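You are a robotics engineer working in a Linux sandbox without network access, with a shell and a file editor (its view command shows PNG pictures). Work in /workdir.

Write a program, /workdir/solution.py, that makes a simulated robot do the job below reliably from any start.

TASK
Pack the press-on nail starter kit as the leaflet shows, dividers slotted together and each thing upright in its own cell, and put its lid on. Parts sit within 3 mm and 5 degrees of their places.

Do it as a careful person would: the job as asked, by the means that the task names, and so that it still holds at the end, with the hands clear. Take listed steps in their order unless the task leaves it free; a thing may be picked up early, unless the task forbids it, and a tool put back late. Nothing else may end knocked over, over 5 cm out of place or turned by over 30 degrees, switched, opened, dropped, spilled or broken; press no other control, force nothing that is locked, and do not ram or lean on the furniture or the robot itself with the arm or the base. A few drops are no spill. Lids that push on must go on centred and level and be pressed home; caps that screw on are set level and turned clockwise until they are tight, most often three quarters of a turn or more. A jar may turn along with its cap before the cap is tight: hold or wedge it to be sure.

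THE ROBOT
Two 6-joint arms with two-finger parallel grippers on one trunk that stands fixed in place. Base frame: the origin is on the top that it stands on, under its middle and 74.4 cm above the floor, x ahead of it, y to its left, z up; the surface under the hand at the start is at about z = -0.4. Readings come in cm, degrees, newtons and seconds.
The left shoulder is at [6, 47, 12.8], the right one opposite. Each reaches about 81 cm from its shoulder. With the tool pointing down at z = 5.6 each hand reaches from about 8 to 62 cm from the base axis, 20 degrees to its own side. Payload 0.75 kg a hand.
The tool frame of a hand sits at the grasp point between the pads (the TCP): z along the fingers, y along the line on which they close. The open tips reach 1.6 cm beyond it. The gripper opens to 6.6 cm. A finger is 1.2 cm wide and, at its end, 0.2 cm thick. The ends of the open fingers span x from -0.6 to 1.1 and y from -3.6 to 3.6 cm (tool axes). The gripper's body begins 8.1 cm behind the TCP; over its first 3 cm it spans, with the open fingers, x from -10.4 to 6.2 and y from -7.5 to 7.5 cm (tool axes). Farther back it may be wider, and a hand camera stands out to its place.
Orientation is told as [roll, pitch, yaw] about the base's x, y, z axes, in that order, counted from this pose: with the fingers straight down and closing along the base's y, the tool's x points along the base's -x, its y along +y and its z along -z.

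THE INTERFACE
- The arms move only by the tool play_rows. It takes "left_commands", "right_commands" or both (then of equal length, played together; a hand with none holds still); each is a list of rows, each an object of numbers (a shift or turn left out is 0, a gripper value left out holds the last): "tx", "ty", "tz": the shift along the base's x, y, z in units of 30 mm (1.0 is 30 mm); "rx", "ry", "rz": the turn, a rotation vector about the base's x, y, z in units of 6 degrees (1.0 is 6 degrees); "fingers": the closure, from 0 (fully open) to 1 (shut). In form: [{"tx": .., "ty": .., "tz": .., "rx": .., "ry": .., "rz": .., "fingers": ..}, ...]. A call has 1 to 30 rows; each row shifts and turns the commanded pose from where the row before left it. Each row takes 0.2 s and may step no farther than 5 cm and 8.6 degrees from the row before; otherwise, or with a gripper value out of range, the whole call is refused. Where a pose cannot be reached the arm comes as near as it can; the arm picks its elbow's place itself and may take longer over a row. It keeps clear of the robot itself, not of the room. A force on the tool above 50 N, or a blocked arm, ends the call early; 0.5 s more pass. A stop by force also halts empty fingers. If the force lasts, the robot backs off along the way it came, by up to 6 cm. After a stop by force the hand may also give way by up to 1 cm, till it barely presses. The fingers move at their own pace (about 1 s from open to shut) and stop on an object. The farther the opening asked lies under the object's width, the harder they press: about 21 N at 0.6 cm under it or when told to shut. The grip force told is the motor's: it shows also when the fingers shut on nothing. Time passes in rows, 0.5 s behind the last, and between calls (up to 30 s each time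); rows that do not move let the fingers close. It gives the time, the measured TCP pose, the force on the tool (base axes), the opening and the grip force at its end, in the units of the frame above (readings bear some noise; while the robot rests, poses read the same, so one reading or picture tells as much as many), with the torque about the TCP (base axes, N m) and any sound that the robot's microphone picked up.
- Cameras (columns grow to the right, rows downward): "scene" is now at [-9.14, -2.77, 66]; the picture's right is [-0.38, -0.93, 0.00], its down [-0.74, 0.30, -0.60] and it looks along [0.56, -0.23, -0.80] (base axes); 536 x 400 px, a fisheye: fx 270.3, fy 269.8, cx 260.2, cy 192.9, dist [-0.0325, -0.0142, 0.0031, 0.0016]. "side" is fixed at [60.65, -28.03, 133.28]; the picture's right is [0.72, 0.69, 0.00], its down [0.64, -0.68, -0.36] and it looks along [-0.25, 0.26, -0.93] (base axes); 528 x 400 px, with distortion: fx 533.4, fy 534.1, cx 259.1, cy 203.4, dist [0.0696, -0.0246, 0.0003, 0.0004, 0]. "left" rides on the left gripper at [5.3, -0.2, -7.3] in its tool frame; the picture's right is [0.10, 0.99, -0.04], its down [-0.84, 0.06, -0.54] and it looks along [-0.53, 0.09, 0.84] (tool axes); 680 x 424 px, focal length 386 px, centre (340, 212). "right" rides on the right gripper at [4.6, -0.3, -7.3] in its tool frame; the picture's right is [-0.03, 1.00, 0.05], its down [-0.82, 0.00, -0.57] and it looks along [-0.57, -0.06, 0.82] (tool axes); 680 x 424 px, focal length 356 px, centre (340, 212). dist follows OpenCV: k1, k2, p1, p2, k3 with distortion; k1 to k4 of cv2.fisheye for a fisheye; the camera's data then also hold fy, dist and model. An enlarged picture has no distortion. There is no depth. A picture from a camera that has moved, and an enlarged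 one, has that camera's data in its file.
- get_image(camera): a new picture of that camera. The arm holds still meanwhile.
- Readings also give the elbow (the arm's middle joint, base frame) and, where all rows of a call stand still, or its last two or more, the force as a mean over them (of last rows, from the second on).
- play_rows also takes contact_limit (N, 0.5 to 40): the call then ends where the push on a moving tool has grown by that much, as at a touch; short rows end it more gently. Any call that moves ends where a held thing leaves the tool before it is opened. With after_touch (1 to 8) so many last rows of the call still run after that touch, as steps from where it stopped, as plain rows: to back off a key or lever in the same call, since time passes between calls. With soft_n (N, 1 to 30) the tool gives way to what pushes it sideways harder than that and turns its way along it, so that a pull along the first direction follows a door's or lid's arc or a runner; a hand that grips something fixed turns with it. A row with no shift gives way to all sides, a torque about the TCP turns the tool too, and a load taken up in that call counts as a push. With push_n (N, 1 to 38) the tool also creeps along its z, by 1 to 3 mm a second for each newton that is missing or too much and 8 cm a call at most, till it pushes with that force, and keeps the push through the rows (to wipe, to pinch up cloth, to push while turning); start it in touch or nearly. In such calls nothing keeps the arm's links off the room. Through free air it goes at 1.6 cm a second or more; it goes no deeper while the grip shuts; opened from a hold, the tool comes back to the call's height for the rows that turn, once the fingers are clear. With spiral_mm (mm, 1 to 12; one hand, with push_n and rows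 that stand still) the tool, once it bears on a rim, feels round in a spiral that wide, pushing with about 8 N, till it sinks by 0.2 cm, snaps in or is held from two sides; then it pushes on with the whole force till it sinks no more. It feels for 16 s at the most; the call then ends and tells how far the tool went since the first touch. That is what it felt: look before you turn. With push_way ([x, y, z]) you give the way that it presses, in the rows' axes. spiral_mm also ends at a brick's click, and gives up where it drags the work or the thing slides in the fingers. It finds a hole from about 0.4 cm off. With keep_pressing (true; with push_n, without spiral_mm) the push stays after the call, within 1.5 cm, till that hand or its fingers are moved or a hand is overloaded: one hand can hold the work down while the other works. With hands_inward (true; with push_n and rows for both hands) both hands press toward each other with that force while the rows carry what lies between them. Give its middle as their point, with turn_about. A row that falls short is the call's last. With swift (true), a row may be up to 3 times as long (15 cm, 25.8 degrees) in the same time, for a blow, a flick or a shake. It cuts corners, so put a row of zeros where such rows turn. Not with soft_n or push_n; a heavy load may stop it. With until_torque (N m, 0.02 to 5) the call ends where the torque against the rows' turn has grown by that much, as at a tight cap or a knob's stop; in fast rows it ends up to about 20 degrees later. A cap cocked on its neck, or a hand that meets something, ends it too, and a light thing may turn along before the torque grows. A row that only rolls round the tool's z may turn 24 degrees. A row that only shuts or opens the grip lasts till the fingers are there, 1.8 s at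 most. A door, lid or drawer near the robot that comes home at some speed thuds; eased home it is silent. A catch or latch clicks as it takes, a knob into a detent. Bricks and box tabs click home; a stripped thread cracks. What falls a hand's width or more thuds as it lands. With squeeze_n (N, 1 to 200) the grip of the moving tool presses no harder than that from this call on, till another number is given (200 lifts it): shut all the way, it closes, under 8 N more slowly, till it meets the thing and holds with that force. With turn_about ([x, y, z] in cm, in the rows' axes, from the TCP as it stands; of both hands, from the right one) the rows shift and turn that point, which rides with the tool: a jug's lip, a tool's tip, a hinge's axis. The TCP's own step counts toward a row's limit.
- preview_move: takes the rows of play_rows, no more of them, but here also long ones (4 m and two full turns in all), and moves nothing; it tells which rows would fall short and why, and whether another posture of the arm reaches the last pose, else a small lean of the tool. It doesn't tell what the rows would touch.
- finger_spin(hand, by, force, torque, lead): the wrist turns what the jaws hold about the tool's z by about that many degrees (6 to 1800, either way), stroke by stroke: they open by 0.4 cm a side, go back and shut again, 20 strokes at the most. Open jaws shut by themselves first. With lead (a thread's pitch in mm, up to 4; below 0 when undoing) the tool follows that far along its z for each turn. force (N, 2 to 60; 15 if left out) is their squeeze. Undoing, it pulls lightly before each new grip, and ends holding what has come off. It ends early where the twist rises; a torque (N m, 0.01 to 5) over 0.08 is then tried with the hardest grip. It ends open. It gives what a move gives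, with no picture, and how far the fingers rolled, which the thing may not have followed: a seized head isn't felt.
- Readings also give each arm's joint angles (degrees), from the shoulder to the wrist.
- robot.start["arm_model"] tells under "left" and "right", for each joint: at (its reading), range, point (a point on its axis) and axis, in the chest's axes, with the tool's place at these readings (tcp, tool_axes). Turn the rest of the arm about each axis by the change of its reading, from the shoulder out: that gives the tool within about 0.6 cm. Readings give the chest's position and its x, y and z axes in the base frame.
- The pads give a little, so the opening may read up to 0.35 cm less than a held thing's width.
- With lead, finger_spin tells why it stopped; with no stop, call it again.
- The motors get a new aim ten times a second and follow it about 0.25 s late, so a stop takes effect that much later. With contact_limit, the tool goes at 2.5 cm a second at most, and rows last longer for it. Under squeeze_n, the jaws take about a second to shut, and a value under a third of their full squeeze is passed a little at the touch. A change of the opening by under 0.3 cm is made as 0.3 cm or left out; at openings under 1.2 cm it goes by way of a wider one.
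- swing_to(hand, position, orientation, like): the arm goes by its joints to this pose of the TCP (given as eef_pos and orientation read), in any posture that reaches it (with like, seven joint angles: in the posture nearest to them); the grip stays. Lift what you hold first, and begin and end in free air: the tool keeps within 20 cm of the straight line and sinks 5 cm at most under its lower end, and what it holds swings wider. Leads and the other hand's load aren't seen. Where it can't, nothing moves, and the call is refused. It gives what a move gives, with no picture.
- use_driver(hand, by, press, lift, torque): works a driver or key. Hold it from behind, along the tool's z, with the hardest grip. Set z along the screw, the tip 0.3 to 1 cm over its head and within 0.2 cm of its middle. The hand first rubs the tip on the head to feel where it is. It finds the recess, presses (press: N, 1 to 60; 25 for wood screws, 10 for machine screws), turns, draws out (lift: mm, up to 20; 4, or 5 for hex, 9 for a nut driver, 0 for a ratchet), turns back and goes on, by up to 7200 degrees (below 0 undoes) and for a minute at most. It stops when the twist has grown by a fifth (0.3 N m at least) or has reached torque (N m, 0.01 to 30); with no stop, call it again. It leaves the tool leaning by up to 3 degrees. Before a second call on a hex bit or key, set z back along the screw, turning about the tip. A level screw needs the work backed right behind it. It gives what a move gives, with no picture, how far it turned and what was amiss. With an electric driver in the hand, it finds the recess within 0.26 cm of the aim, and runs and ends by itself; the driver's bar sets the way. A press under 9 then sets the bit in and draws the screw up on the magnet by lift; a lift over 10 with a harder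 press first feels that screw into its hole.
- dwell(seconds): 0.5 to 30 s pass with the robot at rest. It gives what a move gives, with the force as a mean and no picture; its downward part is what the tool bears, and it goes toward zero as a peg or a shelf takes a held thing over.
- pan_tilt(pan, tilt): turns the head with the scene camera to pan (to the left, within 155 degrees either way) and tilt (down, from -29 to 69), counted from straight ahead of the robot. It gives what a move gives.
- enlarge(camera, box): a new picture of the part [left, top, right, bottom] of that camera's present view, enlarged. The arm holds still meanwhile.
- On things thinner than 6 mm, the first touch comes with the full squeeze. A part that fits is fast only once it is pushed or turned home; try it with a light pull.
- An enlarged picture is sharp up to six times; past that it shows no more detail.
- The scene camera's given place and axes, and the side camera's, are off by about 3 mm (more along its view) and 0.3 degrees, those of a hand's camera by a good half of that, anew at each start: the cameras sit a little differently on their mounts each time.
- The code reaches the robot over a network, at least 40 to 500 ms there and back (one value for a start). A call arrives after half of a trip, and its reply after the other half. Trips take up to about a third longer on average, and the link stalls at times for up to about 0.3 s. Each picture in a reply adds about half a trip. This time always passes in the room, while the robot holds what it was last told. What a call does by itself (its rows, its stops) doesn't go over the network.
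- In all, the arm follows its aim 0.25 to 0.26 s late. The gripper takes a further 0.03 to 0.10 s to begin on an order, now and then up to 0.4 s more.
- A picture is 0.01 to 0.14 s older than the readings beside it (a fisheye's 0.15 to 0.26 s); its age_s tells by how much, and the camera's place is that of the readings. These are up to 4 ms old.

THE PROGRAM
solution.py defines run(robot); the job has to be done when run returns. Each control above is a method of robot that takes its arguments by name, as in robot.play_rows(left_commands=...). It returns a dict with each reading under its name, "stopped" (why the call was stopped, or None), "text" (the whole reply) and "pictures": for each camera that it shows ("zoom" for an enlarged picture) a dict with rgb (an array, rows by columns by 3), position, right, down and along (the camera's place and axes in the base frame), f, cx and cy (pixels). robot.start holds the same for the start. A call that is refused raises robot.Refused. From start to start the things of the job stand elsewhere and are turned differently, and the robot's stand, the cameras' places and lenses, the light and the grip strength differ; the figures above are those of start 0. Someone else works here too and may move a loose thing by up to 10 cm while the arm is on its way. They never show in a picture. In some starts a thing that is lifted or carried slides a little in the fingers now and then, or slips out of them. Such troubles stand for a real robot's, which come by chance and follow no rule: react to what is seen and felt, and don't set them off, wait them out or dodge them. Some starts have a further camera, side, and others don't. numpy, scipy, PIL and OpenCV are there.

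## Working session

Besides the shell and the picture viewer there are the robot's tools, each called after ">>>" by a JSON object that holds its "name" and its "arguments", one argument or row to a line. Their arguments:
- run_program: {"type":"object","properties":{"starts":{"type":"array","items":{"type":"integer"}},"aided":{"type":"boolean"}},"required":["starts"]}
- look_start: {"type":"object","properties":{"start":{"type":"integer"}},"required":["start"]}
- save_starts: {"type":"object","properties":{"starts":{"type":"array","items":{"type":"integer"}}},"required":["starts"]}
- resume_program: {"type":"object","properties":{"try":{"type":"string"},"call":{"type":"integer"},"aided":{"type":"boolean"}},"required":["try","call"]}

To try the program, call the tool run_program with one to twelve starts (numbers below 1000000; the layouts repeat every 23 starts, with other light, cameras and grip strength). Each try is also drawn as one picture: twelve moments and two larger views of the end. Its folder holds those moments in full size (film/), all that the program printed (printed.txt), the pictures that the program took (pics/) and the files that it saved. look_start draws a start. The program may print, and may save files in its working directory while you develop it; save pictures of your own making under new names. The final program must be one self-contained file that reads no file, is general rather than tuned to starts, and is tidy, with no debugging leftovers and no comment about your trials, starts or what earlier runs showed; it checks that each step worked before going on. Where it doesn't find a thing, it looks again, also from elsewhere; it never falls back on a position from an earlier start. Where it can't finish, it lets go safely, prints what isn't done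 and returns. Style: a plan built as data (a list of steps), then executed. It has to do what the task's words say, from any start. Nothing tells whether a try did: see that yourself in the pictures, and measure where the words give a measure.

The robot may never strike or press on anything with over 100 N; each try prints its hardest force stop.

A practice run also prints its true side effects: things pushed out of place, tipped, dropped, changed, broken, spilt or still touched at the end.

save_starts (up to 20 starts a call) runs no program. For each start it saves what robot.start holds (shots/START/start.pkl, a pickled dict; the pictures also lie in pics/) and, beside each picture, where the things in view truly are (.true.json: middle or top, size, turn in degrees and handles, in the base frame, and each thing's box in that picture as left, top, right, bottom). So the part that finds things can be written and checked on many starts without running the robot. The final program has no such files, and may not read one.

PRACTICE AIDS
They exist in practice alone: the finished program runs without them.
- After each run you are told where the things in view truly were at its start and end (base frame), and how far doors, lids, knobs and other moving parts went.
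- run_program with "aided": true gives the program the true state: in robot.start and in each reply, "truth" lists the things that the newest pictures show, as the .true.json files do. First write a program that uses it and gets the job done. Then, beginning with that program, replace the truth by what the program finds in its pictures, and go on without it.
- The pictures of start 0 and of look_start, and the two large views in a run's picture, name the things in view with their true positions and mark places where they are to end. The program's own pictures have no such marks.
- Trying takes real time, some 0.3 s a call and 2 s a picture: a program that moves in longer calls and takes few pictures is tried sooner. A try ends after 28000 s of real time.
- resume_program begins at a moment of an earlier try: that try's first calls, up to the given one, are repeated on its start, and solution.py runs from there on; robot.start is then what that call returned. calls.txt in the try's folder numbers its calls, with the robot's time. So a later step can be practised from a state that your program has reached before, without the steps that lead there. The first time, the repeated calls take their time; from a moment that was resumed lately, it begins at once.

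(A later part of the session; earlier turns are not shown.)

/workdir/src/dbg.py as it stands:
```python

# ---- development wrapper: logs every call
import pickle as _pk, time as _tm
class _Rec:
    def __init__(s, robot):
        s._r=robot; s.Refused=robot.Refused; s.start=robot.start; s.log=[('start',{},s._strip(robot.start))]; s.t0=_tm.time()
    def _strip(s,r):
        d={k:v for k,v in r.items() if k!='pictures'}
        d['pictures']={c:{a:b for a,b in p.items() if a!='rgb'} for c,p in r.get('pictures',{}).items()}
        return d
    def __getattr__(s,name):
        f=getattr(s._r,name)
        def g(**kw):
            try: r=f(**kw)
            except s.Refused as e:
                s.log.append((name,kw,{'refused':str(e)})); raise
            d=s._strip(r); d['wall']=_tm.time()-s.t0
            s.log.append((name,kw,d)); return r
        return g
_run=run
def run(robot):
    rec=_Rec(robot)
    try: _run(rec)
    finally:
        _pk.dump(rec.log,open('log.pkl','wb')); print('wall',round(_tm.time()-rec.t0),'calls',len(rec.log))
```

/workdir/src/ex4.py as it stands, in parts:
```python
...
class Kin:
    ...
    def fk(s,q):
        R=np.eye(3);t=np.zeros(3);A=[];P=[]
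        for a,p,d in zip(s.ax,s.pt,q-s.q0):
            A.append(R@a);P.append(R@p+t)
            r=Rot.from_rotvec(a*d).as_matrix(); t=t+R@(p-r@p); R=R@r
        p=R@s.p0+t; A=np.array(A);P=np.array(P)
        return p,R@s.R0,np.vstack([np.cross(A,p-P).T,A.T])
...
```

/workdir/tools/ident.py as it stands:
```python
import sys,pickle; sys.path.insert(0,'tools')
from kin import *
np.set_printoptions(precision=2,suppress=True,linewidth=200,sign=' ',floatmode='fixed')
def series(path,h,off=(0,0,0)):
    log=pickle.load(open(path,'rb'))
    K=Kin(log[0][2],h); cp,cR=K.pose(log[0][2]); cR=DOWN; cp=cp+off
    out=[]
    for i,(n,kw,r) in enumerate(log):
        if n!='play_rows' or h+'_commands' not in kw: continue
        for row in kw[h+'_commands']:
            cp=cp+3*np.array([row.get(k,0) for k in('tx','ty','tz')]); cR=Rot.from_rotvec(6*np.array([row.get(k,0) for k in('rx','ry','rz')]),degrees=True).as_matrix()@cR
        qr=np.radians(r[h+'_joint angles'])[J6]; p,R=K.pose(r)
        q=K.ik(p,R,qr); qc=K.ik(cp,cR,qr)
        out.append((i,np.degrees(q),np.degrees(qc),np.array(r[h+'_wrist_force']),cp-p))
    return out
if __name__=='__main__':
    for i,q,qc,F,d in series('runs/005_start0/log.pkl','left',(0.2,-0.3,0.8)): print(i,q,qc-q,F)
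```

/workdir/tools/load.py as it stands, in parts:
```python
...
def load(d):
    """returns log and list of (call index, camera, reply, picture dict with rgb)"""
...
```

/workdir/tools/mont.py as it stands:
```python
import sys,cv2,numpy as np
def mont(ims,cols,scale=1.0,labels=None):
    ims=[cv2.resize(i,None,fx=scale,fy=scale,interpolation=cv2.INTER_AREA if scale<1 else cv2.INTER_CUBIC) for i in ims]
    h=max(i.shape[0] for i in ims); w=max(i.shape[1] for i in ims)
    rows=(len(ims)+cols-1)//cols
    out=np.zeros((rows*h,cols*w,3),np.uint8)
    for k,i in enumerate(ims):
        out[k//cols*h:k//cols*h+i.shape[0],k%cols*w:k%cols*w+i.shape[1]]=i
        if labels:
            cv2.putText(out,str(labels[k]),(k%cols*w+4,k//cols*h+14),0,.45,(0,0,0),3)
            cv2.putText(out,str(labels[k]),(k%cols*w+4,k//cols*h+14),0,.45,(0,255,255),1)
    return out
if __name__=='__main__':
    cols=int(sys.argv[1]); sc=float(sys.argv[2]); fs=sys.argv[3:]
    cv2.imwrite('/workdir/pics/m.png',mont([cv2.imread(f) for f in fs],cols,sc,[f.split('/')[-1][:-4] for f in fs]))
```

View /workdir/start0/pics/000_scene.png

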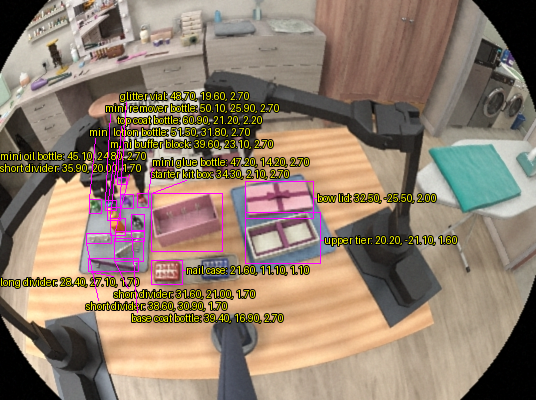

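```bash
cd /workdir && python3 tools/mont.py 4 0.85 $(for s in 2 3 4 7 9 10 11 12; do ls runs/007_start$s/pics/005_zoom.png; done) && ls -la pics/m.png && cat > tools/id2.py <<'E'
import sys,glob; sys.path.insert(0,'tools')
from ident import *
for d in sorted(glob.glob('runs/007_*'))[:2]:
  for h,sg in(('left',1),('right',-1)):
    print(d,h)
    log=pickle.load(open(d+'/log.pkl','rb')); K=Kin(log[0][2],h)
    pq=None
    for i,q,qc,F,dd in series(d+'/log.pkl',h,(.2,-.3*sg,.8))[:12]:
        print(i,q.round(0),'dq',(q-pq if pq is not None else q*0),'e',qc-q); pq=q
E
python3 tools/id2.py
```

```text
-rw-r--r-- 1 agent agent 2669147 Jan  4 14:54 pics/m.png
runs/007_start10 left
1 [  4.00 -28.00 103.00  -0.00 105.00   4.00] dq [ 0.00 -0.00  0.00 -0.00  0.00  0.00] e [ 0.89 -0.04 -0.41  0.18  0.04  1.03]
11 [56.00  2.00 95.00 -0.00 84.00 33.00] dq [ 51.89  30.46  -8.04   0.15 -21.62  28.93] e [ 0.28  0.65 -2.33  0.05  0.45  0.48]
12 [61.00  5.00 94.00 -0.00 82.00 36.00] dq [ 5.30  3.08 -0.90 -0.04 -1.97  3.10] e [ 0.11  0.69 -2.42  0.08  0.31  0.22]
13 [61.00  5.00 94.00 -1.00 82.00 37.00] dq [-0.09 -0.20  0.08 -0.52  0.76  0.57] e [-0.50 -0.59 -1.21  0.08  0.27  0.47]
14 [ 62.00   7.00  93.00   1.00  82.00  36.00] dq [ 0.55  1.74 -1.42  1.22 -0.85 -0.83] e [ 0.24  0.55 -2.13 -0.04 -0.10 -0.26]
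15 [62.00  7.00 95.00 -0.00 82.00 36.00] dq [ 0.17 -0.06  1.61 -0.89  0.60  0.76] e [ 0.23  0.45 -1.57 -0.03  0.64  0.49]
16 [ 61.00   7.00  95.00   0.00  81.00  36.00] dq [-0.73  0.04  0.05  0.31 -0.96 -0.76] e [-0.51  0.31 -1.45  0.40  0.03 -0.32]
17 [62.00  6.00 95.00 -0.00 82.00 37.00] dq [ 1.09 -1.04 -0.07 -0.46  1.11  1.06] e [ 0.13 -0.91 -1.44 -0.19  0.30  0.21]
18 [62.00  7.00 93.00 -1.00 82.00 37.00] dq [ 0.08  1.06 -1.39 -0.12 -0.83  0.13] e [ 0.02  0.45 -2.15  0.05  0.07  0.22]
19 [ 61.00   5.00  94.00   0.00  82.00  36.00] dq [-1.38 -1.57  0.82  0.96  0.90 -1.02] e [-0.45 -0.71 -1.15  0.24  0.38 -0.34]
20 [ 61.00   5.00  94.00   1.00  83.00  36.00] dq [-0.03 -0.03  0.03  0.05  0.09 -0.14] e [-0.42 -0.68 -1.18  0.18  0.29 -0.20]
21 [ 10.00  13.00  83.00  -0.00  85.00 -44.00] dq [-50.97   7.46 -10.82  -0.75   2.70 -80.06] e [ 0.23  0.27 -1.97  0.20  0.49 -0.03]
runs/007_start10 right
1 [  4.00 -28.00 103.00   0.00 106.00   4.00] dq [ 0.00 -0.00  0.00  0.00  0.00  0.00] e [ 0.51 -0.53  0.15 -0.04 -0.22  1.00]
11 [  4.00   4.00  94.00  -0.00  83.00 -89.00] dq [ -0.68  31.76  -8.36  -0.17 -22.54 -92.87] e [ 0.18  0.28 -1.14  0.08 -0.64  0.32]
12 [  4.00   7.00  94.00   0.00  81.00 -99.00] dq [-0.07  3.24 -0.84  0.15 -2.38 -9.69] e [ 0.15  0.30 -1.27 -0.07 -0.56  0.66]
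13 [  3.00   9.00  92.00  -0.00  81.00 -99.00] dq [-0.54  1.63 -1.30 -0.45  0.41 -0.56] e [-0.01  0.15 -1.26 -0.15 -0.24  0.39]
14 [  4.00   7.00  92.00   0.00  80.00 -98.00] dq [ 0.55 -1.81 -0.12  0.76 -0.89  0.92] e [ 0.72 -0.92 -0.90  0.19 -0.58  1.03]
15 [  3.00   9.00  94.00  -0.00  81.00 -98.00] dq [-0.68  1.65  1.66 -0.73  0.93 -0.06] e [ 0.08  0.07 -0.39  0.04 -0.16  1.14]
16 [  4.00   7.00  92.00   0.00  81.00 -99.00] dq [ 0.76 -1.36 -1.30  0.58  0.02 -1.04] e [ 0.80 -0.95 -1.50  0.21 -0.31  0.62]
17 [  3.00   8.00  94.00   0.00  80.00 -98.00] dq [-1.03  1.04  1.47  0.26 -1.37  0.90] e [ 0.10  0.27 -0.46  0.10 -0.32  1.31]
18 [   4.00    7.00   93.00   -0.00   80.00 -100.00] dq [ 1.26 -1.22 -1.22 -0.80  0.19 -1.07] e [ 0.81 -0.94 -1.33 -0.18 -0.27  0.64]
19 [  3.00   9.00  92.00   0.00  81.00 -98.00] dq [-0.97  1.64 -0.30  0.72  1.39  1.18] e [-0.06  0.16 -1.10  0.25 -0.46  1.05]
20 [  3.00   9.00  92.00   0.00  81.00 -98.00] dq [ 0.00  0.00 -0.00 -0.00  0.00  0.00] e [-0.06  0.16 -1.10  0.25 -0.46  1.05]
21 [ 57.00  11.00  88.00  12.00  67.00 -39.00] dq [ 53.81   2.45  -4.73  11.77 -14.62  58.88] e [ 0.25  0.29 -1.50  0.25 -0.61  0.92]
runs/007_start11 left
1 [  4.00 -28.00 103.00   0.00 106.00   4.00] dq [ 0.00 -0.00  0.00  0.00  0.00  0.00] e [ 0.92 -0.48  0.15 -0.27 -0.65  1.25]
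11 [ 64.00  13.00  90.00   0.00  79.00 -14.00] dq [ 59.86  40.30 -12.53  -0.14 -27.27 -17.94] e [ 0.23  0.68 -2.18 -0.15  0.02  0.01]
12 [ 64.00  14.00  89.00  -0.00  79.00 -15.00] dq [-0.02  1.23 -1.07 -0.63  0.10 -0.89] e [-0.31  0.71 -2.30 -0.01  0.45 -0.04]
13 [ 64.00  12.00  90.00   1.00  79.00 -14.00] dq [ 0.53 -1.40  1.05  1.14  0.53  0.71] e [ 0.32 -0.55 -1.06 -0.11 -0.10  0.83]
14 [ 64.00  12.00  89.00  -0.00  79.00 -14.00] dq [-0.75 -0.07 -1.33 -0.91 -0.78  0.32] e [-0.09 -0.20 -2.00 -0.33 -0.23  0.71]
15 [ 64.00  14.00  90.00   1.00  78.00 -15.00] dq [ 0.74  1.37  1.33  0.89 -0.51 -1.04] e [ 0.35  0.62 -1.10 -0.13  0.01  0.38]
16 [ 64.00  12.00  89.00  -0.00  79.00 -15.00] dq [-0.95 -1.23 -1.28 -1.05  1.30 -0.05] e [-0.30 -0.65 -1.93 -0.27 -0.09  0.14]
17 [ 65.00  14.00  89.00   0.00  79.00 -15.00] dq [ 1.41  1.42  0.04  0.89 -0.09 -0.15] e [ 0.16  0.74 -1.94  0.23  0.19  0.18]
18 [ 64.00  13.00  91.00  -0.00  78.00 -14.00] dq [-1.27 -1.35  1.66 -0.88 -1.27  1.00] e [-0.18 -0.45 -1.38 -0.29  0.09  0.72]
19 [ 64.00  13.00  91.00  -0.00  78.00 -14.00] dq [ 0.00  0.00  0.00  0.00  0.00  0.00] e [-0.18 -0.45 -1.38 -0.29  0.09  0.72]
20 [ 14.00  -7.00 111.00  -0.00  77.00 -79.00] dq [-49.91 -19.43  20.47   0.17  -1.16 -64.24] e [ 0.46 -0.28 -0.83  0.05 -0.10  0.71]
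21 [ -1.00 -12.00 116.00  -0.00  77.00 -98.00] dq [-14.90  -5.21   5.36   0.10   0.17 -19.53] e [ 0.57 -0.84  0.11  0.10 -0.67  0.97]
runs/007_start11 right
1 [  4.00 -28.00 104.00  -0.00 105.00   4.00] dq [ 0.00 -0.00  0.00 -0.00  0.00  0.00] e [ 0.49 -0.09 -0.69  0.06  0.18  0.80]
11 [  4.00 -10.00 119.00  14.00  55.00 -42.00] dq [ -0.04  18.15  15.75  13.70 -49.79 -46.10] e [ 0.70  0.42 -0.58  0.19 -0.36  0.50]
12 [  5.00 -10.00 120.00  13.00  55.00 -43.00] dq [ 0.47 -0.27  0.95 -0.26 -0.27 -0.95] e [ 0.79 -0.58 -0.34 -0.04 -0.61  0.51]
13 [  4.00  -9.00 119.00  14.00  55.00 -43.00] dq [-0.63  1.70 -0.92  0.91 -0.44 -0.33] e [ 0.27  0.38 -1.70  0.10 -0.15  1.15]
14 [  5.00  -8.00 120.00  14.00  56.00 -42.00] dq [ 0.48  0.15  0.90  0.14  0.93  1.24] e [ 0.94 -0.06 -0.33 -0.01 -0.17  1.37]
15 [  4.00 -10.00 120.00  13.00  54.00 -42.00] dq [-0.48 -1.62  0.15 -0.99 -1.12  0.09] e [ 0.25 -0.61 -0.61 -0.11 -0.14  0.99]
16 [  5.00  -8.00 119.00  13.00  56.00 -43.00] dq [ 0.94  1.77 -1.25  0.02  1.23 -1.40] e [ 0.91  0.12 -1.46 -0.31 -0.17  1.01]
17 [  4.00 -10.00 120.00  13.00  55.00 -42.00] dq [-1.42 -1.84  0.82 -0.17 -0.78  1.22] e [ 0.46 -0.85 -0.21 -0.16 -0.61  1.57]
18 [  5.00 -10.00 119.00  14.00  56.00 -43.00] dq [ 1.21 -0.18 -1.19  1.11  1.25 -0.54] e [ 0.86 -0.45 -1.25  0.13 -0.50  0.56]
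19 [  5.00 -10.00 119.00  14.00  56.00 -43.00] dq [ 0.04  0.01 -0.03  0.01  0.03 -0.06] e [ 0.82 -0.46 -1.22  0.12 -0.54  0.62]
20 [ 56.00  -9.00 116.00   4.00  69.00  51.00] dq [ 51.14   1.65  -2.45 -10.91  13.19  94.13] e [ 0.41  0.29 -1.47 -0.12  0.03  0.75]
21 [ 72.00  -8.00 116.00   0.00  73.00  80.00] dq [15.41  0.66 -0.67 -3.33  3.92 28.48] e [ 0.23  0.35 -1.62 -0.13  0.24  0.55]
```

View /workdir/pics/m.png

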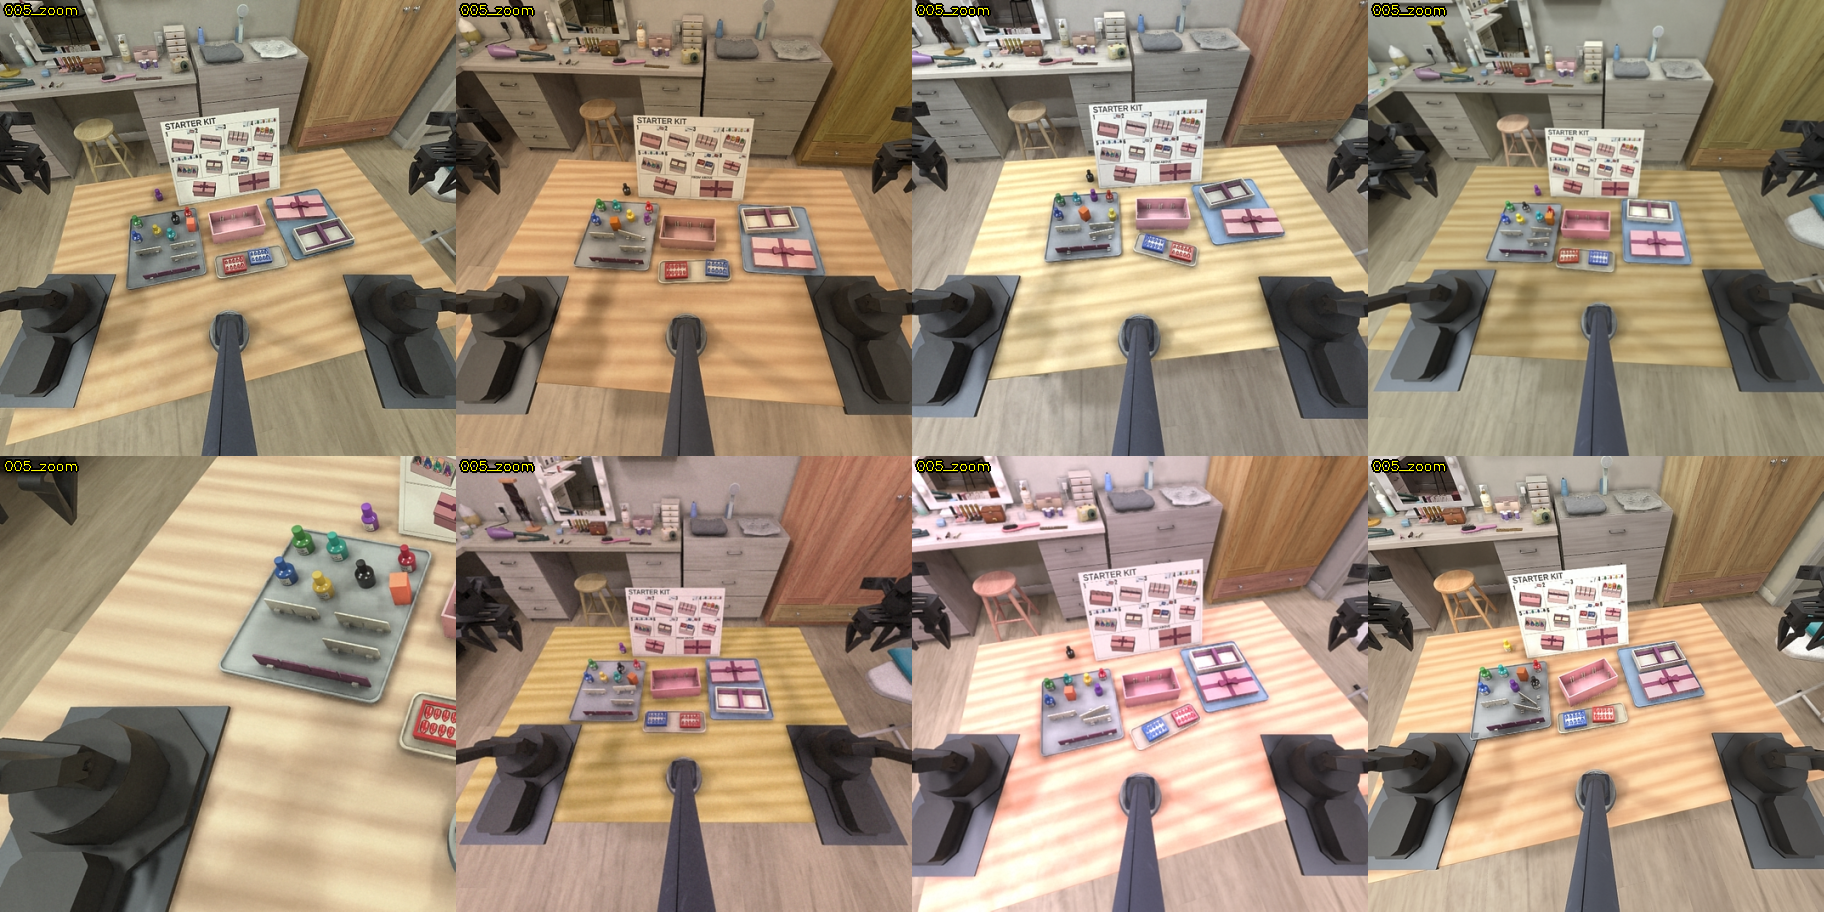

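```bash
cd /workdir && cat > tools/id3.py <<'E'
import sys,glob; sys.path.insert(0,'tools')
from ident import *
def chain(s,q):
    R=np.eye(3);t=np.zeros(3);A=[];P=[]
    for a,p,d in zip(s.ax,s.pt,q-s.q0):
        A.append(R@a);P.append(R@p+t)
        r=Rot.from_rotvec(a*d).as_matrix(); t=t+R@(p-r@p); R=R@r
    return np.array(A),np.array(P),R@s.p0+t,R@s.R0
D=[]
for d in sorted(glob.glob('runs/007_*')):
  for h,sg in(('left',1),('right',-1)):
    log=pickle.load(open(d+'/log.pkl','rb')); K=Kin(log[0][2],h)
    pq=None; rows=[]
    for i,q,qc,F,dd in series(d+'/log.pkl',h,(.2,-.3*sg,.8)):
        if pq is None: pq=np.degrees(K.q0); pc=pq
        A,P,p,R=chain(K,np.radians(q)); J=K.fk(np.radians(q))[2]
        Ji=np.degrees(np.linalg.inv(J)); Ji[:,3:]=np.radians(Ji[:,3:]@R)
        lev=np.array([np.cross(A,X-P)[:,2] for X in (P[2],p-20*R[:,2],p-10*R[:,2],p-10*R[:,2]+10*R[:,0])]); lev[0,2:]=0; lev[1,3:]=0; lev[3]-=lev[2]; lev[2]-=lev[1]
        rows.append(dict(e=qc-q,dq=q-pq,dc=qc-pc,Ji=Ji,lev=lev/30,n=len(log[i][1][h+'_commands']),F=F,J=J,T=log[i][2][h+'_ft_torque'],q=q,st=log[i][2]['stopped'])); pq=q; pc=qc
    D.append((d,h,rows,K))
if __name__=='__main__':
  print(K.pt,K.ax,K.p0)
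  allx=[];res=[]
  for d,h,rows,K in D:
    X=[];y=[];jj=[]
    for r in rows:
        for j in range(6):
            if abs(r['dq'][j])>.35:
                x=np.zeros(6+6+6); x[:6]=r['Ji'][j]; x[6+j]=np.sign(r['dq'][j]); x[12+j]=r['lev'][1,j]+r['lev'][2,j]*(1 if j>2 else .7)
                X.append(x); y.append(r['e'][j]); jj.append((j,r['n'],r['dq'][j]))
    X=np.array(X);y=np.array(y); pri=np.diag([1]*3+[1/.3**2]*3+[0]*6+[1e4]+[.1]*5)*.12**2
    x=np.linalg.solve(X.T@X+pri,X.T@y); e=y-X@x; jj=np.array(jj)
    print(d[-7:],h[0],x[:6],x[6:12],x[13:17],np.array([e[jj[:,0]==j].std() for j in range(6)])); allx.append(x); res.append(np.c_[jj,e])
  print(np.mean(allx,0),np.std(allx,0),sep='\n')
  res=np.vstack(res)
  for lo,hi in((2,2),(4,4),(5,30)):
    m=(res[:,1]>=lo)&(res[:,1]<=hi); print(lo,hi,np.array([[f((res[:,3]*np.sign(res[:,2]))[m&(res[:,0]==j)]) for j in range(6)] for f in(np.mean,np.std)]).ravel())
  print(set(r['st'] for _,_,rows,_ in D for r in rows))
E
python3 tools/id3.py
```

```text
[[  6.03 -47.01   7.99]
 [  6.03 -47.01  12.79]
 [ 12.36 -39.43  41.74]
 [ 24.83 -24.48  46.31]
 [ 31.07 -17.00  48.59]
 [ 30.92 -17.16  38.12]] [[ 0.00  0.00  1.00]
 [-0.77  0.64  0.00]
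 [-0.77  0.64  0.00]
 [ 0.62  0.75  0.23]
 [-0.77  0.64  0.00]
 [-0.01 -0.02 -1.00]] [ 30.79 -17.31  28.62]
start10 l [ 0.35 -0.44  0.07  0.07 -0.15 -0.14] [ 0.26  0.61  0.45  0.08  0.11  0.29] [ 0.69  0.49  0.44  1.66] [ 0.11  0.25  0.20  0.10  0.15  0.20]
start10 r [ 0.24  0.32 -0.24  0.11 -0.03  0.46] [ 0.35  0.56  0.46  0.11  0.12  0.27] [ 0.69  0.55  1.80  0.68] [ 0.09  0.14  0.17  0.13  0.18  0.17]
start11 l [ 0.29 -0.43 -0.20 -0.00 -0.01 -0.51] [ 0.23  0.61  0.43  0.11  0.05  0.26] [ 0.67  0.62  1.39  1.99] [ 0.11  0.15  0.23  0.14  0.16  0.16]
start11 r [ 0.19  0.32  0.02 -0.06 -0.07  0.45] [ 0.22  0.52  0.47  0.08  0.06  0.28] [ 0.63  0.59  1.03  2.65] [ 0.13  0.19  0.21  0.12  0.20  0.22]
start12 l [ 0.23 -0.36  0.06  0.02 -0.13 -0.09] [ 0.24  0.67  0.45  0.11  0.13  0.33] [ 0.82  0.35  3.58  1.87] [ 0.13  0.19  0.23  0.14  0.20  0.18]
start12 r [ 0.18  0.32 -0.19  0.17  0.12  0.46] [ 0.26  0.69  0.24  0.07  0.01  0.28] [ 0.72  0.48  2.03  1.95] [ 0.12  0.26  0.48  0.11  0.30  0.16]
start13 l [ 0.27 -0.36 -0.09 -0.06  0.01 -0.28] [ 0.23  0.51  0.38  0.09  0.12  0.25] [ 0.61  0.58  1.22  0.46] [ 0.10  0.14  0.13  0.13  0.13  0.16]
start13 r [ 0.26  0.37 -0.10  0.27  0.04  0.43] [ 0.33  0.52  0.42  0.09  0.07  0.25] [ 0.66  0.56  3.15  1.08] [ 0.09  0.16  0.16  0.11  0.17  0.18]
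start15 l [ 0.19 -0.38 -0.20  0.02 -0.03 -0.40] [ 0.25  0.50  0.40  0.19  0.06  0.31] [ 0.58  0.62  0.95  3.33] [ 0.11  0.16  0.18  0.10  0.16  0.20]
start15 r [ 0.24  0.37  0.07  0.01  0.08  0.32] [ 0.28  0.53  0.48  0.12  0.09  0.30] [ 0.66  0.53  0.30  2.29] [ 0.13  0.20  0.15  0.14  0.19  0.23]
start16 l [ 0.18 -0.35  0.21 -0.14 -0.56  0.27] [ 0.26  0.59  0.45  0.06  0.11  0.31] [ 0.52  0.62  0.83  1.60] [ 0.24  0.18  0.22  0.14  0.21  0.23]
start16 r [ 0.39  0.46  0.42 -0.13 -0.36  0.30] [ 0.26  0.53  0.49  0.19  0.10  0.39] [ 0.60  0.43 -0.64 -0.92] [ 0.19  0.20  0.29  0.15  0.17  0.22]
_start2 l [ 0.27 -0.38 -0.19  0.10 -0.19 -0.58] [ 0.18  0.71  0.59  0.12  0.07  0.32] [ 0.58  0.73  1.53  3.23] [ 0.12  0.30  0.60  0.14  0.32  0.12]
_start2 r [ 0.27  0.38  0.04  0.16  0.13  0.36] [ 0.16  0.68  0.39  0.12  0.08  0.32] [ 0.77  0.46  2.34  2.05] [ 0.09  0.25  0.32  0.17  0.19  0.19]
_start3 l [ 0.35 -0.46 -0.14 -0.01 -0.03 -0.24] [ 0.31  0.63  0.40  0.10  0.05  0.39] [ 0.76  0.41  0.58  3.14] [ 0.11  0.15  0.20  0.12  0.18  0.16]
_start3 r [ 0.29  0.32 -0.15  0.14  0.02  0.53] [ 0.23  0.64  0.48  0.10  0.08  0.33] [ 0.83  0.46  2.81  1.85] [ 0.11  0.21  0.22  0.12  0.17  0.13]
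_start4 l [ 0.38 -0.44 -0.45 -0.12  0.01 -0.63] [ 0.24  0.69  0.40  0.14  0.14  0.36] [ 0.82  0.44  1.40  2.73] [ 0.25  0.37  0.56  0.13  0.33  0.29]
_start4 r [ 0.25  0.23  0.00 -0.08 -0.06  0.31] [ 0.29  0.56  0.49  0.13  0.12  0.29] [ 0.65  0.68  2.35 -0.06] [ 0.15  0.22  0.24  0.12  0.21  0.21]
_start7 l [ 0.36 -0.34 -0.02 -0.06 -0.17 -0.30] [ 0.38  0.45  0.51  0.16  0.10  0.39] [ 0.71  0.44  0.84  0.64] [ 0.17  0.25  0.30  0.13  0.18  0.21]
_start7 r [ 0.16  0.23 -0.22  0.09  0.05  0.44] [ 0.27  0.45  0.47  0.09  0.06  0.26] [ 0.67  0.58  1.21  2.20] [ 0.22  0.26  0.22  0.16  0.23  0.30]
_start9 l [ 0.22 -0.30  0.02  0.02  0.01 -0.11] [ 0.21  0.58  0.46  0.08  0.09  0.34] [ 0.65  0.59 -1.77  1.91] [ 0.14  0.18  0.14  0.14  0.16  0.18]
_start9 r [ 0.25  0.43  0.05 -0.02  0.11  0.37] [ 0.31  0.60  0.55  0.08  0.07  0.34] [ 0.60  0.79  2.28 -0.04] [ 0.12  0.17  0.19  0.12  0.19  0.21]
[ 0.26 -0.02 -0.06  0.02 -0.06  0.07  0.26  0.58  0.45  0.11  0.09  0.31  0.00  0.68  0.54  1.35  1.65 -0.00]
[ 0.07  0.37  0.18  0.11  0.16  0.38  0.05  0.07  0.07  0.03  0.03  0.04  0.00  0.08  0.11  1.19  1.11  0.02]
2 2 [-0.00  0.03 -0.00  0.01 -0.00 -0.02  0.14  0.21  0.30  0.13  0.21  0.19]
4 4 [-0.01  0.01 -0.02 -0.02 -0.01 -0.04  0.13  0.20  0.26  0.14  0.20  0.18]
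5 30 [ 0.02 -0.07  0.04  0.02  0.02  0.09  0.19  0.24  0.27  0.14  0.20  0.22]
{None}
```

```bash
cd /workdir && cat > tools/id4.py <<'E'
import sys,glob; sys.path.insert(0,'tools')
from id3 import *
import ident
# global sag, per-arm offset and friction
N=len(D); X=[];y=[];jj=[]
feats=[(1,0),(1,1),(1,2),(1,3),(2,1),(2,2),(2,3),(3,2),(3,3),(4,2),(4,3),(5,3)]
for k,(d,h,rows,K) in enumerate(D):
    for ri,r in enumerate(rows):
        for j in range(6):
            if abs(r['dq'][j])>.35:
                x=np.zeros(len(feats)+6+6+6*N); g=len(feats)
                for f,(a,b) in enumerate(feats):
                    if a==j: x[f]=r['lev'][b,j]
                x[g+j]=np.sign(r['dq'][j]); x[g+6+j]=1; x[g+12+6*k:g+18+6*k]=r['Ji'][j]
                X.append(x); y.append(r['e'][j]); jj.append((j,r['n'],r['dq'][j],k,ri,r['dc'][j]))
X=np.array(X);y=np.array(y);jj=np.array(jj); w=np.ones(len(y))
for it in range(6):
    pri=np.diag([1e-3]*(g+6)+[100]*6+[.01]*6*N)
    x=np.linalg.solve(X.T@(X*w[:,None])+pri,X.T@(y*w)); e=y-X@x; w=1/(1+(e/.4)**2)**2
print(dict(zip(feats,x[:g].round(2)))); print(x[g:g+12])
for k,(d,h,rows,K) in enumerate(D):
    log=pickle.load(open(d+'/log.pkl','rb')); print(d[-7:],h[0],x[g+12+6*k:g+18+6*k],log[0][2][h+'_eef_pos'],log[0][2][h+'_orientation'],e[jj[:,3]==k].std().round(2))
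print([ (1.48*np.median(np.abs(e[jj[:,0]==j]))).round(2) for j in range(6)])
for i in np.argsort(-np.abs(e))[:16]: print(jj[i],e[i].round(2),D[int(jj[i,3])][2][int(jj[i,4])]['q'].round())
E
python3 tools/id4.py | sed 's/np.float64//g'
```

```text
{(1, 0): (0.32), (1, 1): (0.59), (1, 2): (0.59), (1, 3): (0.09), (2, 1): (0.56), (2, 2): (0.2), (2, 3): (0.08), (3, 2): (1.42), (3, 3): (-0.06), (4, 2): (1.59), (4, 3): (-0.14), (5, 3): (-1.53)}
[ 0.26  0.58  0.46  0.11  0.09  0.32 -0.00 -0.00  0.00  0.01 -0.01  0.00]
start10 l [ 0.31 -0.42  0.08  0.06 -0.08 -0.09] [31.2, 16.65, 28.92] [1.0, 0.8, -0.2] 0.18
start10 r [ 0.24  0.30 -0.21  0.12 -0.00  0.49] [33.86, -9.19, 21.77] [-1.0, 0.9, 0.4] 0.15
start11 l [ 0.30 -0.43 -0.18 -0.03  0.00 -0.53] [27.88, 7.37, 27.0] [1.1, 0.7, -0.4] 0.17
start11 r [ 0.20  0.32  0.01 -0.06 -0.03  0.42] [36.02, -21.02, 22.09] [-0.8, 0.9, 0.3] 0.19
start12 l [ 0.18 -0.29  0.10  0.02 -0.13 -0.12] [35.87, 21.36, 22.02] [0.9, 1.0, -0.3] 0.2
start12 r [ 0.16  0.31 -0.13  0.17  0.11  0.46] [33.83, -9.28, 21.96] [-1.0, 0.7, 0.4] 0.3
start13 l [ 0.29 -0.35 -0.09 -0.09  0.08 -0.25] [32.99, 12.63, 26.1] [1.0, 0.8, -0.2] 0.14
start13 r [ 0.26  0.38 -0.05  0.24  0.00  0.44] [27.42, -8.86, 26.61] [-0.9, 0.7, 0.5] 0.16
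start15 l [ 0.22 -0.39 -0.18 -0.01  0.00 -0.40] [33.29, 11.55, 22.27] [1.1, 0.9, -0.4] 0.16
start15 r [ 0.22  0.36  0.09 -0.03  0.12  0.32] [31.17, -16.56, 27.74] [-0.9, 0.7, 0.3] 0.19
start16 l [ 0.22 -0.34  0.19 -0.16 -0.46  0.27] [39.61, 60.67, 21.49] [-0.6, 1.6, 0.3] 0.21
start16 r [ 0.30  0.42  0.34 -0.07 -0.10  0.26] [26.8, -23.1, 30.77] [-0.8, 0.8, 0.3] 0.23
_start2 l [ 0.29 -0.43 -0.18  0.05 -0.12 -0.54] [28.05, 6.64, 26.51] [1.2, 0.7, -0.4] 0.34
_start2 r [ 0.22  0.39  0.12  0.14  0.04  0.32] [30.5, -17.7, 27.12] [-0.8, 0.7, 0.4] 0.23
_start3 l [ 0.28 -0.43 -0.14  0.03  0.04 -0.27] [33.6, 10.96, 26.46] [1.1, 0.8, -0.2] 0.17
_start3 r [ 0.23  0.32 -0.07  0.14 -0.07  0.51] [32.79, -12.62, 22.1] [-0.8, 1.0, 0.6] 0.18
_start4 l [ 0.30 -0.37 -0.43 -0.14 -0.02 -0.61] [34.88, 4.43, 21.42] [1.2, 0.8, -0.5] 0.39
_start4 r [ 0.26  0.25  0.03 -0.08 -0.06  0.30] [30.35, -18.06, 24.89] [-1.0, 0.9, 0.4] 0.2
_start7 l [ 0.30 -0.31 -0.00 -0.02 -0.11 -0.27] [31.08, 16.94, 28.56] [1.0, 0.9, -0.3] 0.24
_start7 r [ 0.16  0.25 -0.18  0.07  0.00  0.45] [33.12, -11.62, 21.73] [-1.0, 0.8, 0.4] 0.24
_start9 l [ 0.23 -0.30  0.02  0.03  0.03 -0.11] [31.52, 15.99, 24.79] [1.0, 0.8, -0.3] 0.16
_start9 r [ 0.29  0.47  0.08 -0.03  0.10  0.40] [30.79, -17.31, 28.63] [-0.9, 0.8, 0.3] 0.18
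[(0.14), (0.21), (0.22), (0.15), (0.19), (0.19)]
[ 2.00  2.00 -2.40 12.00 12.00 -4.13] -2.12 [  -9.00   47.00   36.00   18.00  105.00 -110.00]
[  2.00   4.00   0.80  16.00  14.00   0.02] -1.71 [ 11.00  47.00  32.00  -0.00 102.00  18.00]
[  2.00   2.00   1.88  16.00  15.00   1.82] -1.66 [ 12.00  48.00  34.00  -1.00 100.00  19.00]
[ 2.00  2.00 -2.70 12.00 38.00 -2.09] 1.62 [ 10.00  42.00  37.00  -0.00 102.00  24.00]
[ 2.00  1.00 -2.44  5.00  2.00 -2.43] 1.5 [  9.00  49.00  28.00  -0.00 105.00 -94.00]
[ 2.00  2.00 -0.80 16.00 11.00 -1.01] -1.4 [  12.00   48.00   33.00    0.00  102.00   19.00]
[ 2.00  4.00  3.12  5.00  8.00  2.14] -1.38 [ 10.00  49.00  31.00   1.00 104.00 -94.00]
[  1.00   2.00   1.73  12.00  12.00   2.68] 1.37 [  -9.00   47.00   36.00   18.00  105.00 -110.00]
[  2.00  22.00 -56.07  16.00  10.00 -59.66] -1.35 [ 11.00  47.00  33.00  -0.00 101.00  19.00]
[  2.00  30.00 -71.92   5.00   1.00 -72.91] 1.32 [  9.00  46.00  31.00   0.00 105.00 -91.00]
[  4.00   2.00   0.49  16.00  11.00   0.66] 1.04 [  12.00   48.00   33.00    0.00  102.00   19.00]
[  4.00   2.00   0.46  12.00  38.00   0.04] -1.04 [ 10.00  42.00  37.00  -0.00 102.00  24.00]
[  4.00   4.00   0.68  16.00  14.00   1.27] 1.03 [ 11.00  47.00  32.00  -0.00 102.00  18.00]
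[ 2.00  2.00 -0.59 11.00 21.00 -1.19] -1.02 [  3.00  37.00  48.00   0.00  97.00 -15.00]
[ 2.00  2.00 -2.04 12.00 19.00 -2.34] 1.02 [  -9.00   49.00   32.00   19.00  106.00 -109.00]
[ 4.00  2.00 -1.24 16.00 15.00 -1.35] 1.02 [ 12.00  48.00  34.00  -1.00 100.00  19.00]
```

```bash
cd /workdir && cat > tools/id5.py <<'E'
import sys,glob; sys.path.insert(0,'tools')
import io,contextlib
with contextlib.redirect_stdout(io.StringIO()):
    from id4 import *
fr=x[g:g+6]; C=[]
for k,(d,h,rows,K) in enumerate(D):
    for ri,r in enumerate(rows):
        sag=np.zeros(6)
        for f,(a,b) in enumerate(feats): sag[a]+=x[f]*r['lev'][b,a]
        e=r['e']-sag-r['Ji']@x[g+12+6*k:g+18+6*k]; r['e0']=e
        e=e-fr*np.sign(r['dq']); ok=np.abs(r['dq'])>.3
        c=r['J']@np.radians(e); az=np.arctan2(*(K.fk(np.radians(r['q']))[0]-K.pt[0])[1::-1]); Z=Rot.from_euler('z',-az).as_matrix()
        c=np.r_[Z@c[:3],np.degrees(Z@c[3:])]
        if ok[[1,2,4]].all(): C.append(np.r_[r['q'][2],c,e,r['n'],k,ri])
        if k==16 and 9<=ri<=19 or k==12 and 11<=ri<=20: print(k,ri,r['n'],'dc',r['dc'][[1,2,4]],'dq',r['dq'][[1,2,4]],'e',r['e0'][[1,2,4]],c[[0,2,4]] if ok[[1,2,4]].all() else '')
C=np.array(C)
for lo,hi in((0,45),(45,70),(70,95),(95,130)):
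    m=(C[:,0]>lo)&(C[:,0]<=hi); print(lo,hi,m.sum(),'r,z,pitch',C[m][:,[1,3,5]].std(0),'q',C[m][:,[8,9,11]].std(0)); print(np.corrcoef(C[m][:,[1,3,5]].T)[np.triu_indices(3,1)],np.corrcoef(C[m][:,[8,9,11]].T)[np.triu_indices(3,1)])
a=[(C[i,1:7],C[i+1,1:7]) for i in range(len(C)-1) if C[i,-2]==C[i+1,-2] and C[i+1,-1]-C[i,-1]<=2]; a=np.array(a); print([np.corrcoef(a[:,0,j],a[:,1,j])[0,1].round(2) for j in (0,2,4)])
log=pickle.load(open(D[16][0]+'/log.pkl','rb')); print(log[22][2]['text'])
E
python3 tools/id5.py | sed 's/np.float64//g'
```

```text
12 11 30 dc [ 40.22 -61.88  29.19] dq [ 39.17 -59.96  28.27] e [ 0.92 -0.73  0.19] [ 0.05 -0.17  0.12]
12 12 2 dc [ 2.68 -4.13  1.95] dq [ 1.73 -2.40  1.13] e [ 1.96 -2.58  1.04] [ 0.25 -0.21  0.15]
12 13 2 dc [ 1.24 -1.12  0.77] dq [ 1.77 -2.10  1.21] e [ 1.34 -1.40  0.50] [ 0.10 -0.26  0.24]
12 14 4 dc [-2.67  2.36 -0.36] dq [-0.34  0.06  0.46] e [-0.95  0.81 -0.26] 
12 15 2 dc [ 2.86 -2.28  0.33] dq [ 0.33 -0.07 -0.49] e [ 1.52 -1.28  0.50] 
12 16 4 dc [-2.49  2.08 -1.49] dq [-0.12  0.34 -0.72] e [-0.83  0.43 -0.25] 
12 17 2 dc [ 2.51 -2.13  1.37] dq [ 0.76 -1.14  1.03] e [ 0.87 -0.47  0.05] [ 0.02 -0.25  0.18]
12 18 4 dc [-2.52  2.39 -1.29] dq [-0.59  1.06 -0.98] e [-0.95  0.64 -0.16] [-0.02  0.23 -0.17]
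12 19 2 dc [-0.02 -2.34  0.17] dq [-0.35 -2.04  0.40] e [-0.74  0.56 -0.46] [-0.06 -0.35  0.29]
12 20 3 dc [ 0.00 -0.00  0.00] dq [ 0.02 -0.08  0.06] e [-0.76  0.65 -0.52] 
16 9 3 dc [-0.00  0.00 -0.00] dq [ 0.00  0.02  0.06] e [-0.63  0.49  0.26] 
16 10 22 dc [ 35.25 -59.66  27.01] dq [ 33.20 -56.07  25.42] e [ 1.35 -1.81  1.04] [ 0.04 -0.04  0.37]
16 11 2 dc [ 1.05 -1.01  0.66] dq [ 0.91 -0.80  0.49] e [ 1.42 -1.86  1.12] [ 0.02 -0.09  0.47]
16 12 4 dc [ 0.34  2.21 -1.12] dq [ 0.98  0.35 -0.51] e [ 0.78  0.02  0.49] [-0.08  0.05  0.32]
16 13 2 dc [-2.75 -2.09 -0.28] dq [-1.13 -1.75 -0.21] e [-0.87 -0.28  0.44] 
16 14 4 dc [-0.11  0.02  1.27] dq [-0.68  0.80  0.68] e [-0.21 -1.24  1.11] [ 0.08  0.52 -0.31]
16 15 2 dc [ 2.96  1.82 -1.35] dq [ 1.29  1.88 -1.24] e [ 1.42 -1.20  0.93] [ 0.10  0.04  0.19]
16 16 4 dc [-0.01 -2.24  1.54] dq [ 1.00 -3.42  2.57] e [ 0.26  0.29 -0.26] [-0.08 -0.07  0.09]
16 17 2 dc [-2.92  0.14 -0.16] dq [-1.33 -0.09 -0.08] e [-1.23  0.31 -0.21] 
16 18 3 dc [ 0.00 -0.00  0.00] dq [-0.46  0.11 -0.28] e [-0.75  0.15  0.10] 
16 19 23 dc [-48.53  72.13 -21.59] dq [-48.43  69.94 -20.38] e [-0.93  0.61 -0.00] [-0.12  0.14 -0.12]
0 45 24 r,z,pitch [ 0.09  0.22  0.28] q [ 0.51  0.96  0.58]
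[ 0.07 -0.22 -0.70] [-0.89  0.86 -0.95]
45 70 44 r,z,pitch [ 0.07  0.16  0.18] q [ 0.24  0.27  0.20]
[-0.48  0.02 -0.60] [-0.69  0.27 -0.73]
70 95 144 r,z,pitch [ 0.08  0.11  0.18] q [ 0.18  0.26  0.20]
[ 0.19 -0.27 -0.59] [-0.70  0.48 -0.74]
95 130 233 r,z,pitch [ 0.08  0.11  0.21] q [ 0.21  0.21  0.18]
[ 0.12 -0.06 -0.65] [-0.48  0.24 -0.65]
[(0.25), (0.11), (-0.02)]
clock: 31.1
left_eef_pos: [60.19, 36.53, 12.5]
left_orientation: [1.1, 2.5, 7.1]
left_wrist_force: [1.8, -0.7, 1.7]
left_mean force: [2.15, -0.74, 2.14]
left_ft_torque: [0.0, 0.07, 0.06]
left_gripper_width: 6.6
left_grasp_force: 0.0
left_joint angles: [11.0, 48.6, 0.0, 33.2, -0.2, 101.0, 18.1]
left_elbow: [32.0, 41.9, 28.21]
right_eef_pos: [18.57, -16.98, 17.75]
right_orientation: [-0.7, 0.0, 82.4]
right_wrist_force: [-0.3, -0.1, -4.2]
right_mean force: [-0.47, -0.4, -2.98]
right_ft_torque: [0.07, 0.02, -0.06]
right_gripper_width: 6.6
right_grasp_force: 0.1
right_joint angles: [67.7, -5.6, 0.0, 106.2, -0.7, 79.3, -14.6]
right_elbow: [7.08, -44.21, 43.19]
left joints allow a turn about the tool's z of: [190.0, -150.0]
right joints allow a turn about the tool's z of: [190.0, -160.0]
chest position: [-0.0, 0.01, 12.82]
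chest axes: [[1.0, 0.0, 0.0], [0.0, 1.0, 0.0], [0.0, 0.0, 1.0]]
head pan, tilt: [0.0, 55.0]
```

```bash
cd /workdir && cat src/ex_base.py && sed -n '1,20p' src/ex4.py > src/ex5.py && cat >> src/ex5.py <<'E'
def run(robot):
    def P(rows,**kw):
        return robot.play_rows(left_commands=rows,**kw)
    P([{'tx':-.5,'tz':-.1}]*10)
    for k in range(10): P([{'tx':.002},{'tx':0.}])
    for k in range(14): P([{'tx':.02},{'tx':0.}])
    for k in range(8): P([{'tx':.002}]*10+[{'tx':0.}])
    for k in range(8): P([{'tx':.07},{'tx':0.}])
    for k in range(5): P([{'fingers':.1*k},{'tx':0.}])
    for k in range(8): P([{'tx':.02},{'tx':0.}],contact_limit=30)
    for k in range(8): P([{'rz':.05},{'tx':0.}])
E
cat src/ex_base.py src/ex5.py src/dbg.py > solution.py; python3 -m py_compile solution.py
```

```text
import numpy as np, cv2
from scipy.spatial.transform import Rotation as Rot
DOWN=np.diag([-1.,1,-1])
def tool(yaw=0,tilt=0):
    return Rot.from_euler('yz',[-tilt,yaw],degrees=True).as_matrix()@DOWN
class Arm:
    def __init__(s,robot,h):
        s.robot=robot;s.h=h;s.read(robot.start); s.cp=s.p.copy(); s.cR=s.R.copy()
    def read(s,r):
        s.r=r; s.p=np.array(r[s.h+'_eef_pos']); s.R=Rot.from_euler('xyz',r[s.h+'_orientation'],degrees=True).as_matrix()@DOWN
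        s.F=np.array(r[s.h+'_wrist_force']); s.w=r[s.h+'_gripper_width']
    def rows(s,rows,**kw):
        r=s.robot.play_rows(**{s.h+'_commands':rows},**kw); s.read(r); return r
    def rel(s,d,w=(0,0,0),step=3.5,hold=0,**kw):
        d=np.array(d,float);w=np.array(w,float)
        n=int(max(1,np.ceil(np.linalg.norm(d)/step),np.ceil(np.linalg.norm(w)/7)))
        row=dict(zip(['tx','ty','tz','rx','ry','rz'],map(float,np.r_[d/3/n,w/6/n])))
        return s.rows([row]*n+[{'tx':0.}]*hold,**kw)
    def go(s,p,R,**kw):
        return s.rel(np.array(p)-s.p,Rot.from_matrix(R@s.R.T).as_rotvec(degrees=True),**kw)
    def grip(s,c,**kw): return s.rows([{'fingers':c}],**kw)
def fish(p,P):
    R=np.array([p['right'],p['down'],p['along']]); q=(np.array(P,float)-p['position'])@R.T
    K=np.array([[p['f'],0,p['cx']],[0,p['fy'],p['cy']],[0,0,1]])
    return cv2.fisheye.distortPoints((q[:2]/q[2]).reshape(1,1,2),K,np.array(p['dist']))[0,0]
def zoom(robot,p,P,w):
    u,v=fish(p,P); u=np.clip(u,w,536-w); v=np.clip(v,w,400-w)
    return robot.enlarge(camera='scene',box=[int(u-w),int(v-w),int(u+w),int(v+w)])
```

>>> {"name": "run_program", "arguments": {
  "starts": [0]
}}

```text
start 0: the program ran to its end; ended at 80 s after 62 calls; force stops 0; side effects: none; picture: runs/008_start0/film.png
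truly, at the start (base frame, cm): starter kit box middle [34.3, 2.1, 2.7], turned -92.0 degrees; long divider middle [28.4, 27.1, 1.7], turned 65.0 degrees; short divider middle [31.6, 21.0, 1.7], turned -74.0 degrees; upper tier middle [20.2, -21.1, 1.6], turned 85.0 degrees; short divider middle [38.6, 30.9, 1.7], turned -104.0 degrees; short divider middle [35.9, 20.0, 1.7], turned 76.0 degrees; bow lid middle [32.5, -25.5, 2.0], turned 76.0 degrees; mini glue bottle middle [47.2, 14.2, 2.7], turned -104.0 degrees; mini oil bottle middle [45.1, 24.8, 2.7], turned -123.0 degrees; mini buffer block middle [39.6, 23.1, 2.7], turned -14.0 degrees; mini lotion bottle middle [51.5, 31.8, 2.7], turned -104.0 degrees; base coat bottle middle [39.4, 16.9, 2.7], turned -102.0 degrees; top coat bottle middle [60.9, 21.2, 2.2], turned -153.0 degrees; mini remover bottle middle [50.1, 25.9, 2.7], turned -104.0 degrees; glitter vial middle [48.7, 19.6, 2.7], turned -119.0 degrees; nail case middle [21.6, 11.1, 1.1], turned 74.0 degrees
truly, at the end (base frame, cm): starter kit box middle [34.3, 2.1, 2.7], turned -92.0 degrees; long divider middle [28.4, 27.1, 1.7], turned 65.0 degrees; short divider middle [31.6, 21.0, 1.7], turned -74.0 degrees; upper tier middle [20.2, -21.1, 1.6], turned 85.0 degrees; short divider middle [38.6, 30.9, 1.7], turned -104.0 degrees; short divider middle [35.9, 20.0, 1.7], turned 76.0 degrees; bow lid middle [32.5, -25.5, 2.0], turned 76.0 degrees; mini glue bottle middle [47.2, 14.2, 2.7], turned -104.0 degrees; mini oil bottle middle [45.1, 24.8, 2.7], turned -123.0 degrees; mini buffer block middle [39.6, 23.1, 2.7], turned -14.0 degrees; mini lotion bottle middle [51.5, 31.8, 2.7], turned -104.0 degrees; base coat bottle middle [39.4,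 16.9, 2.7], turned -102.0 degrees; top coat bottle middle [60.9, 21.2, 2.2], turned -153.0 degrees; mini remover bottle middle [50.1, 25.9, 2.7], turned -104.0 degrees; glitter vial middle [48.7, 19.6, 2.7], turned -119.0 degrees; nail case middle [21.6, 11.1, 1.1], turned 74.0 degrees
wall 59 calls 63
```

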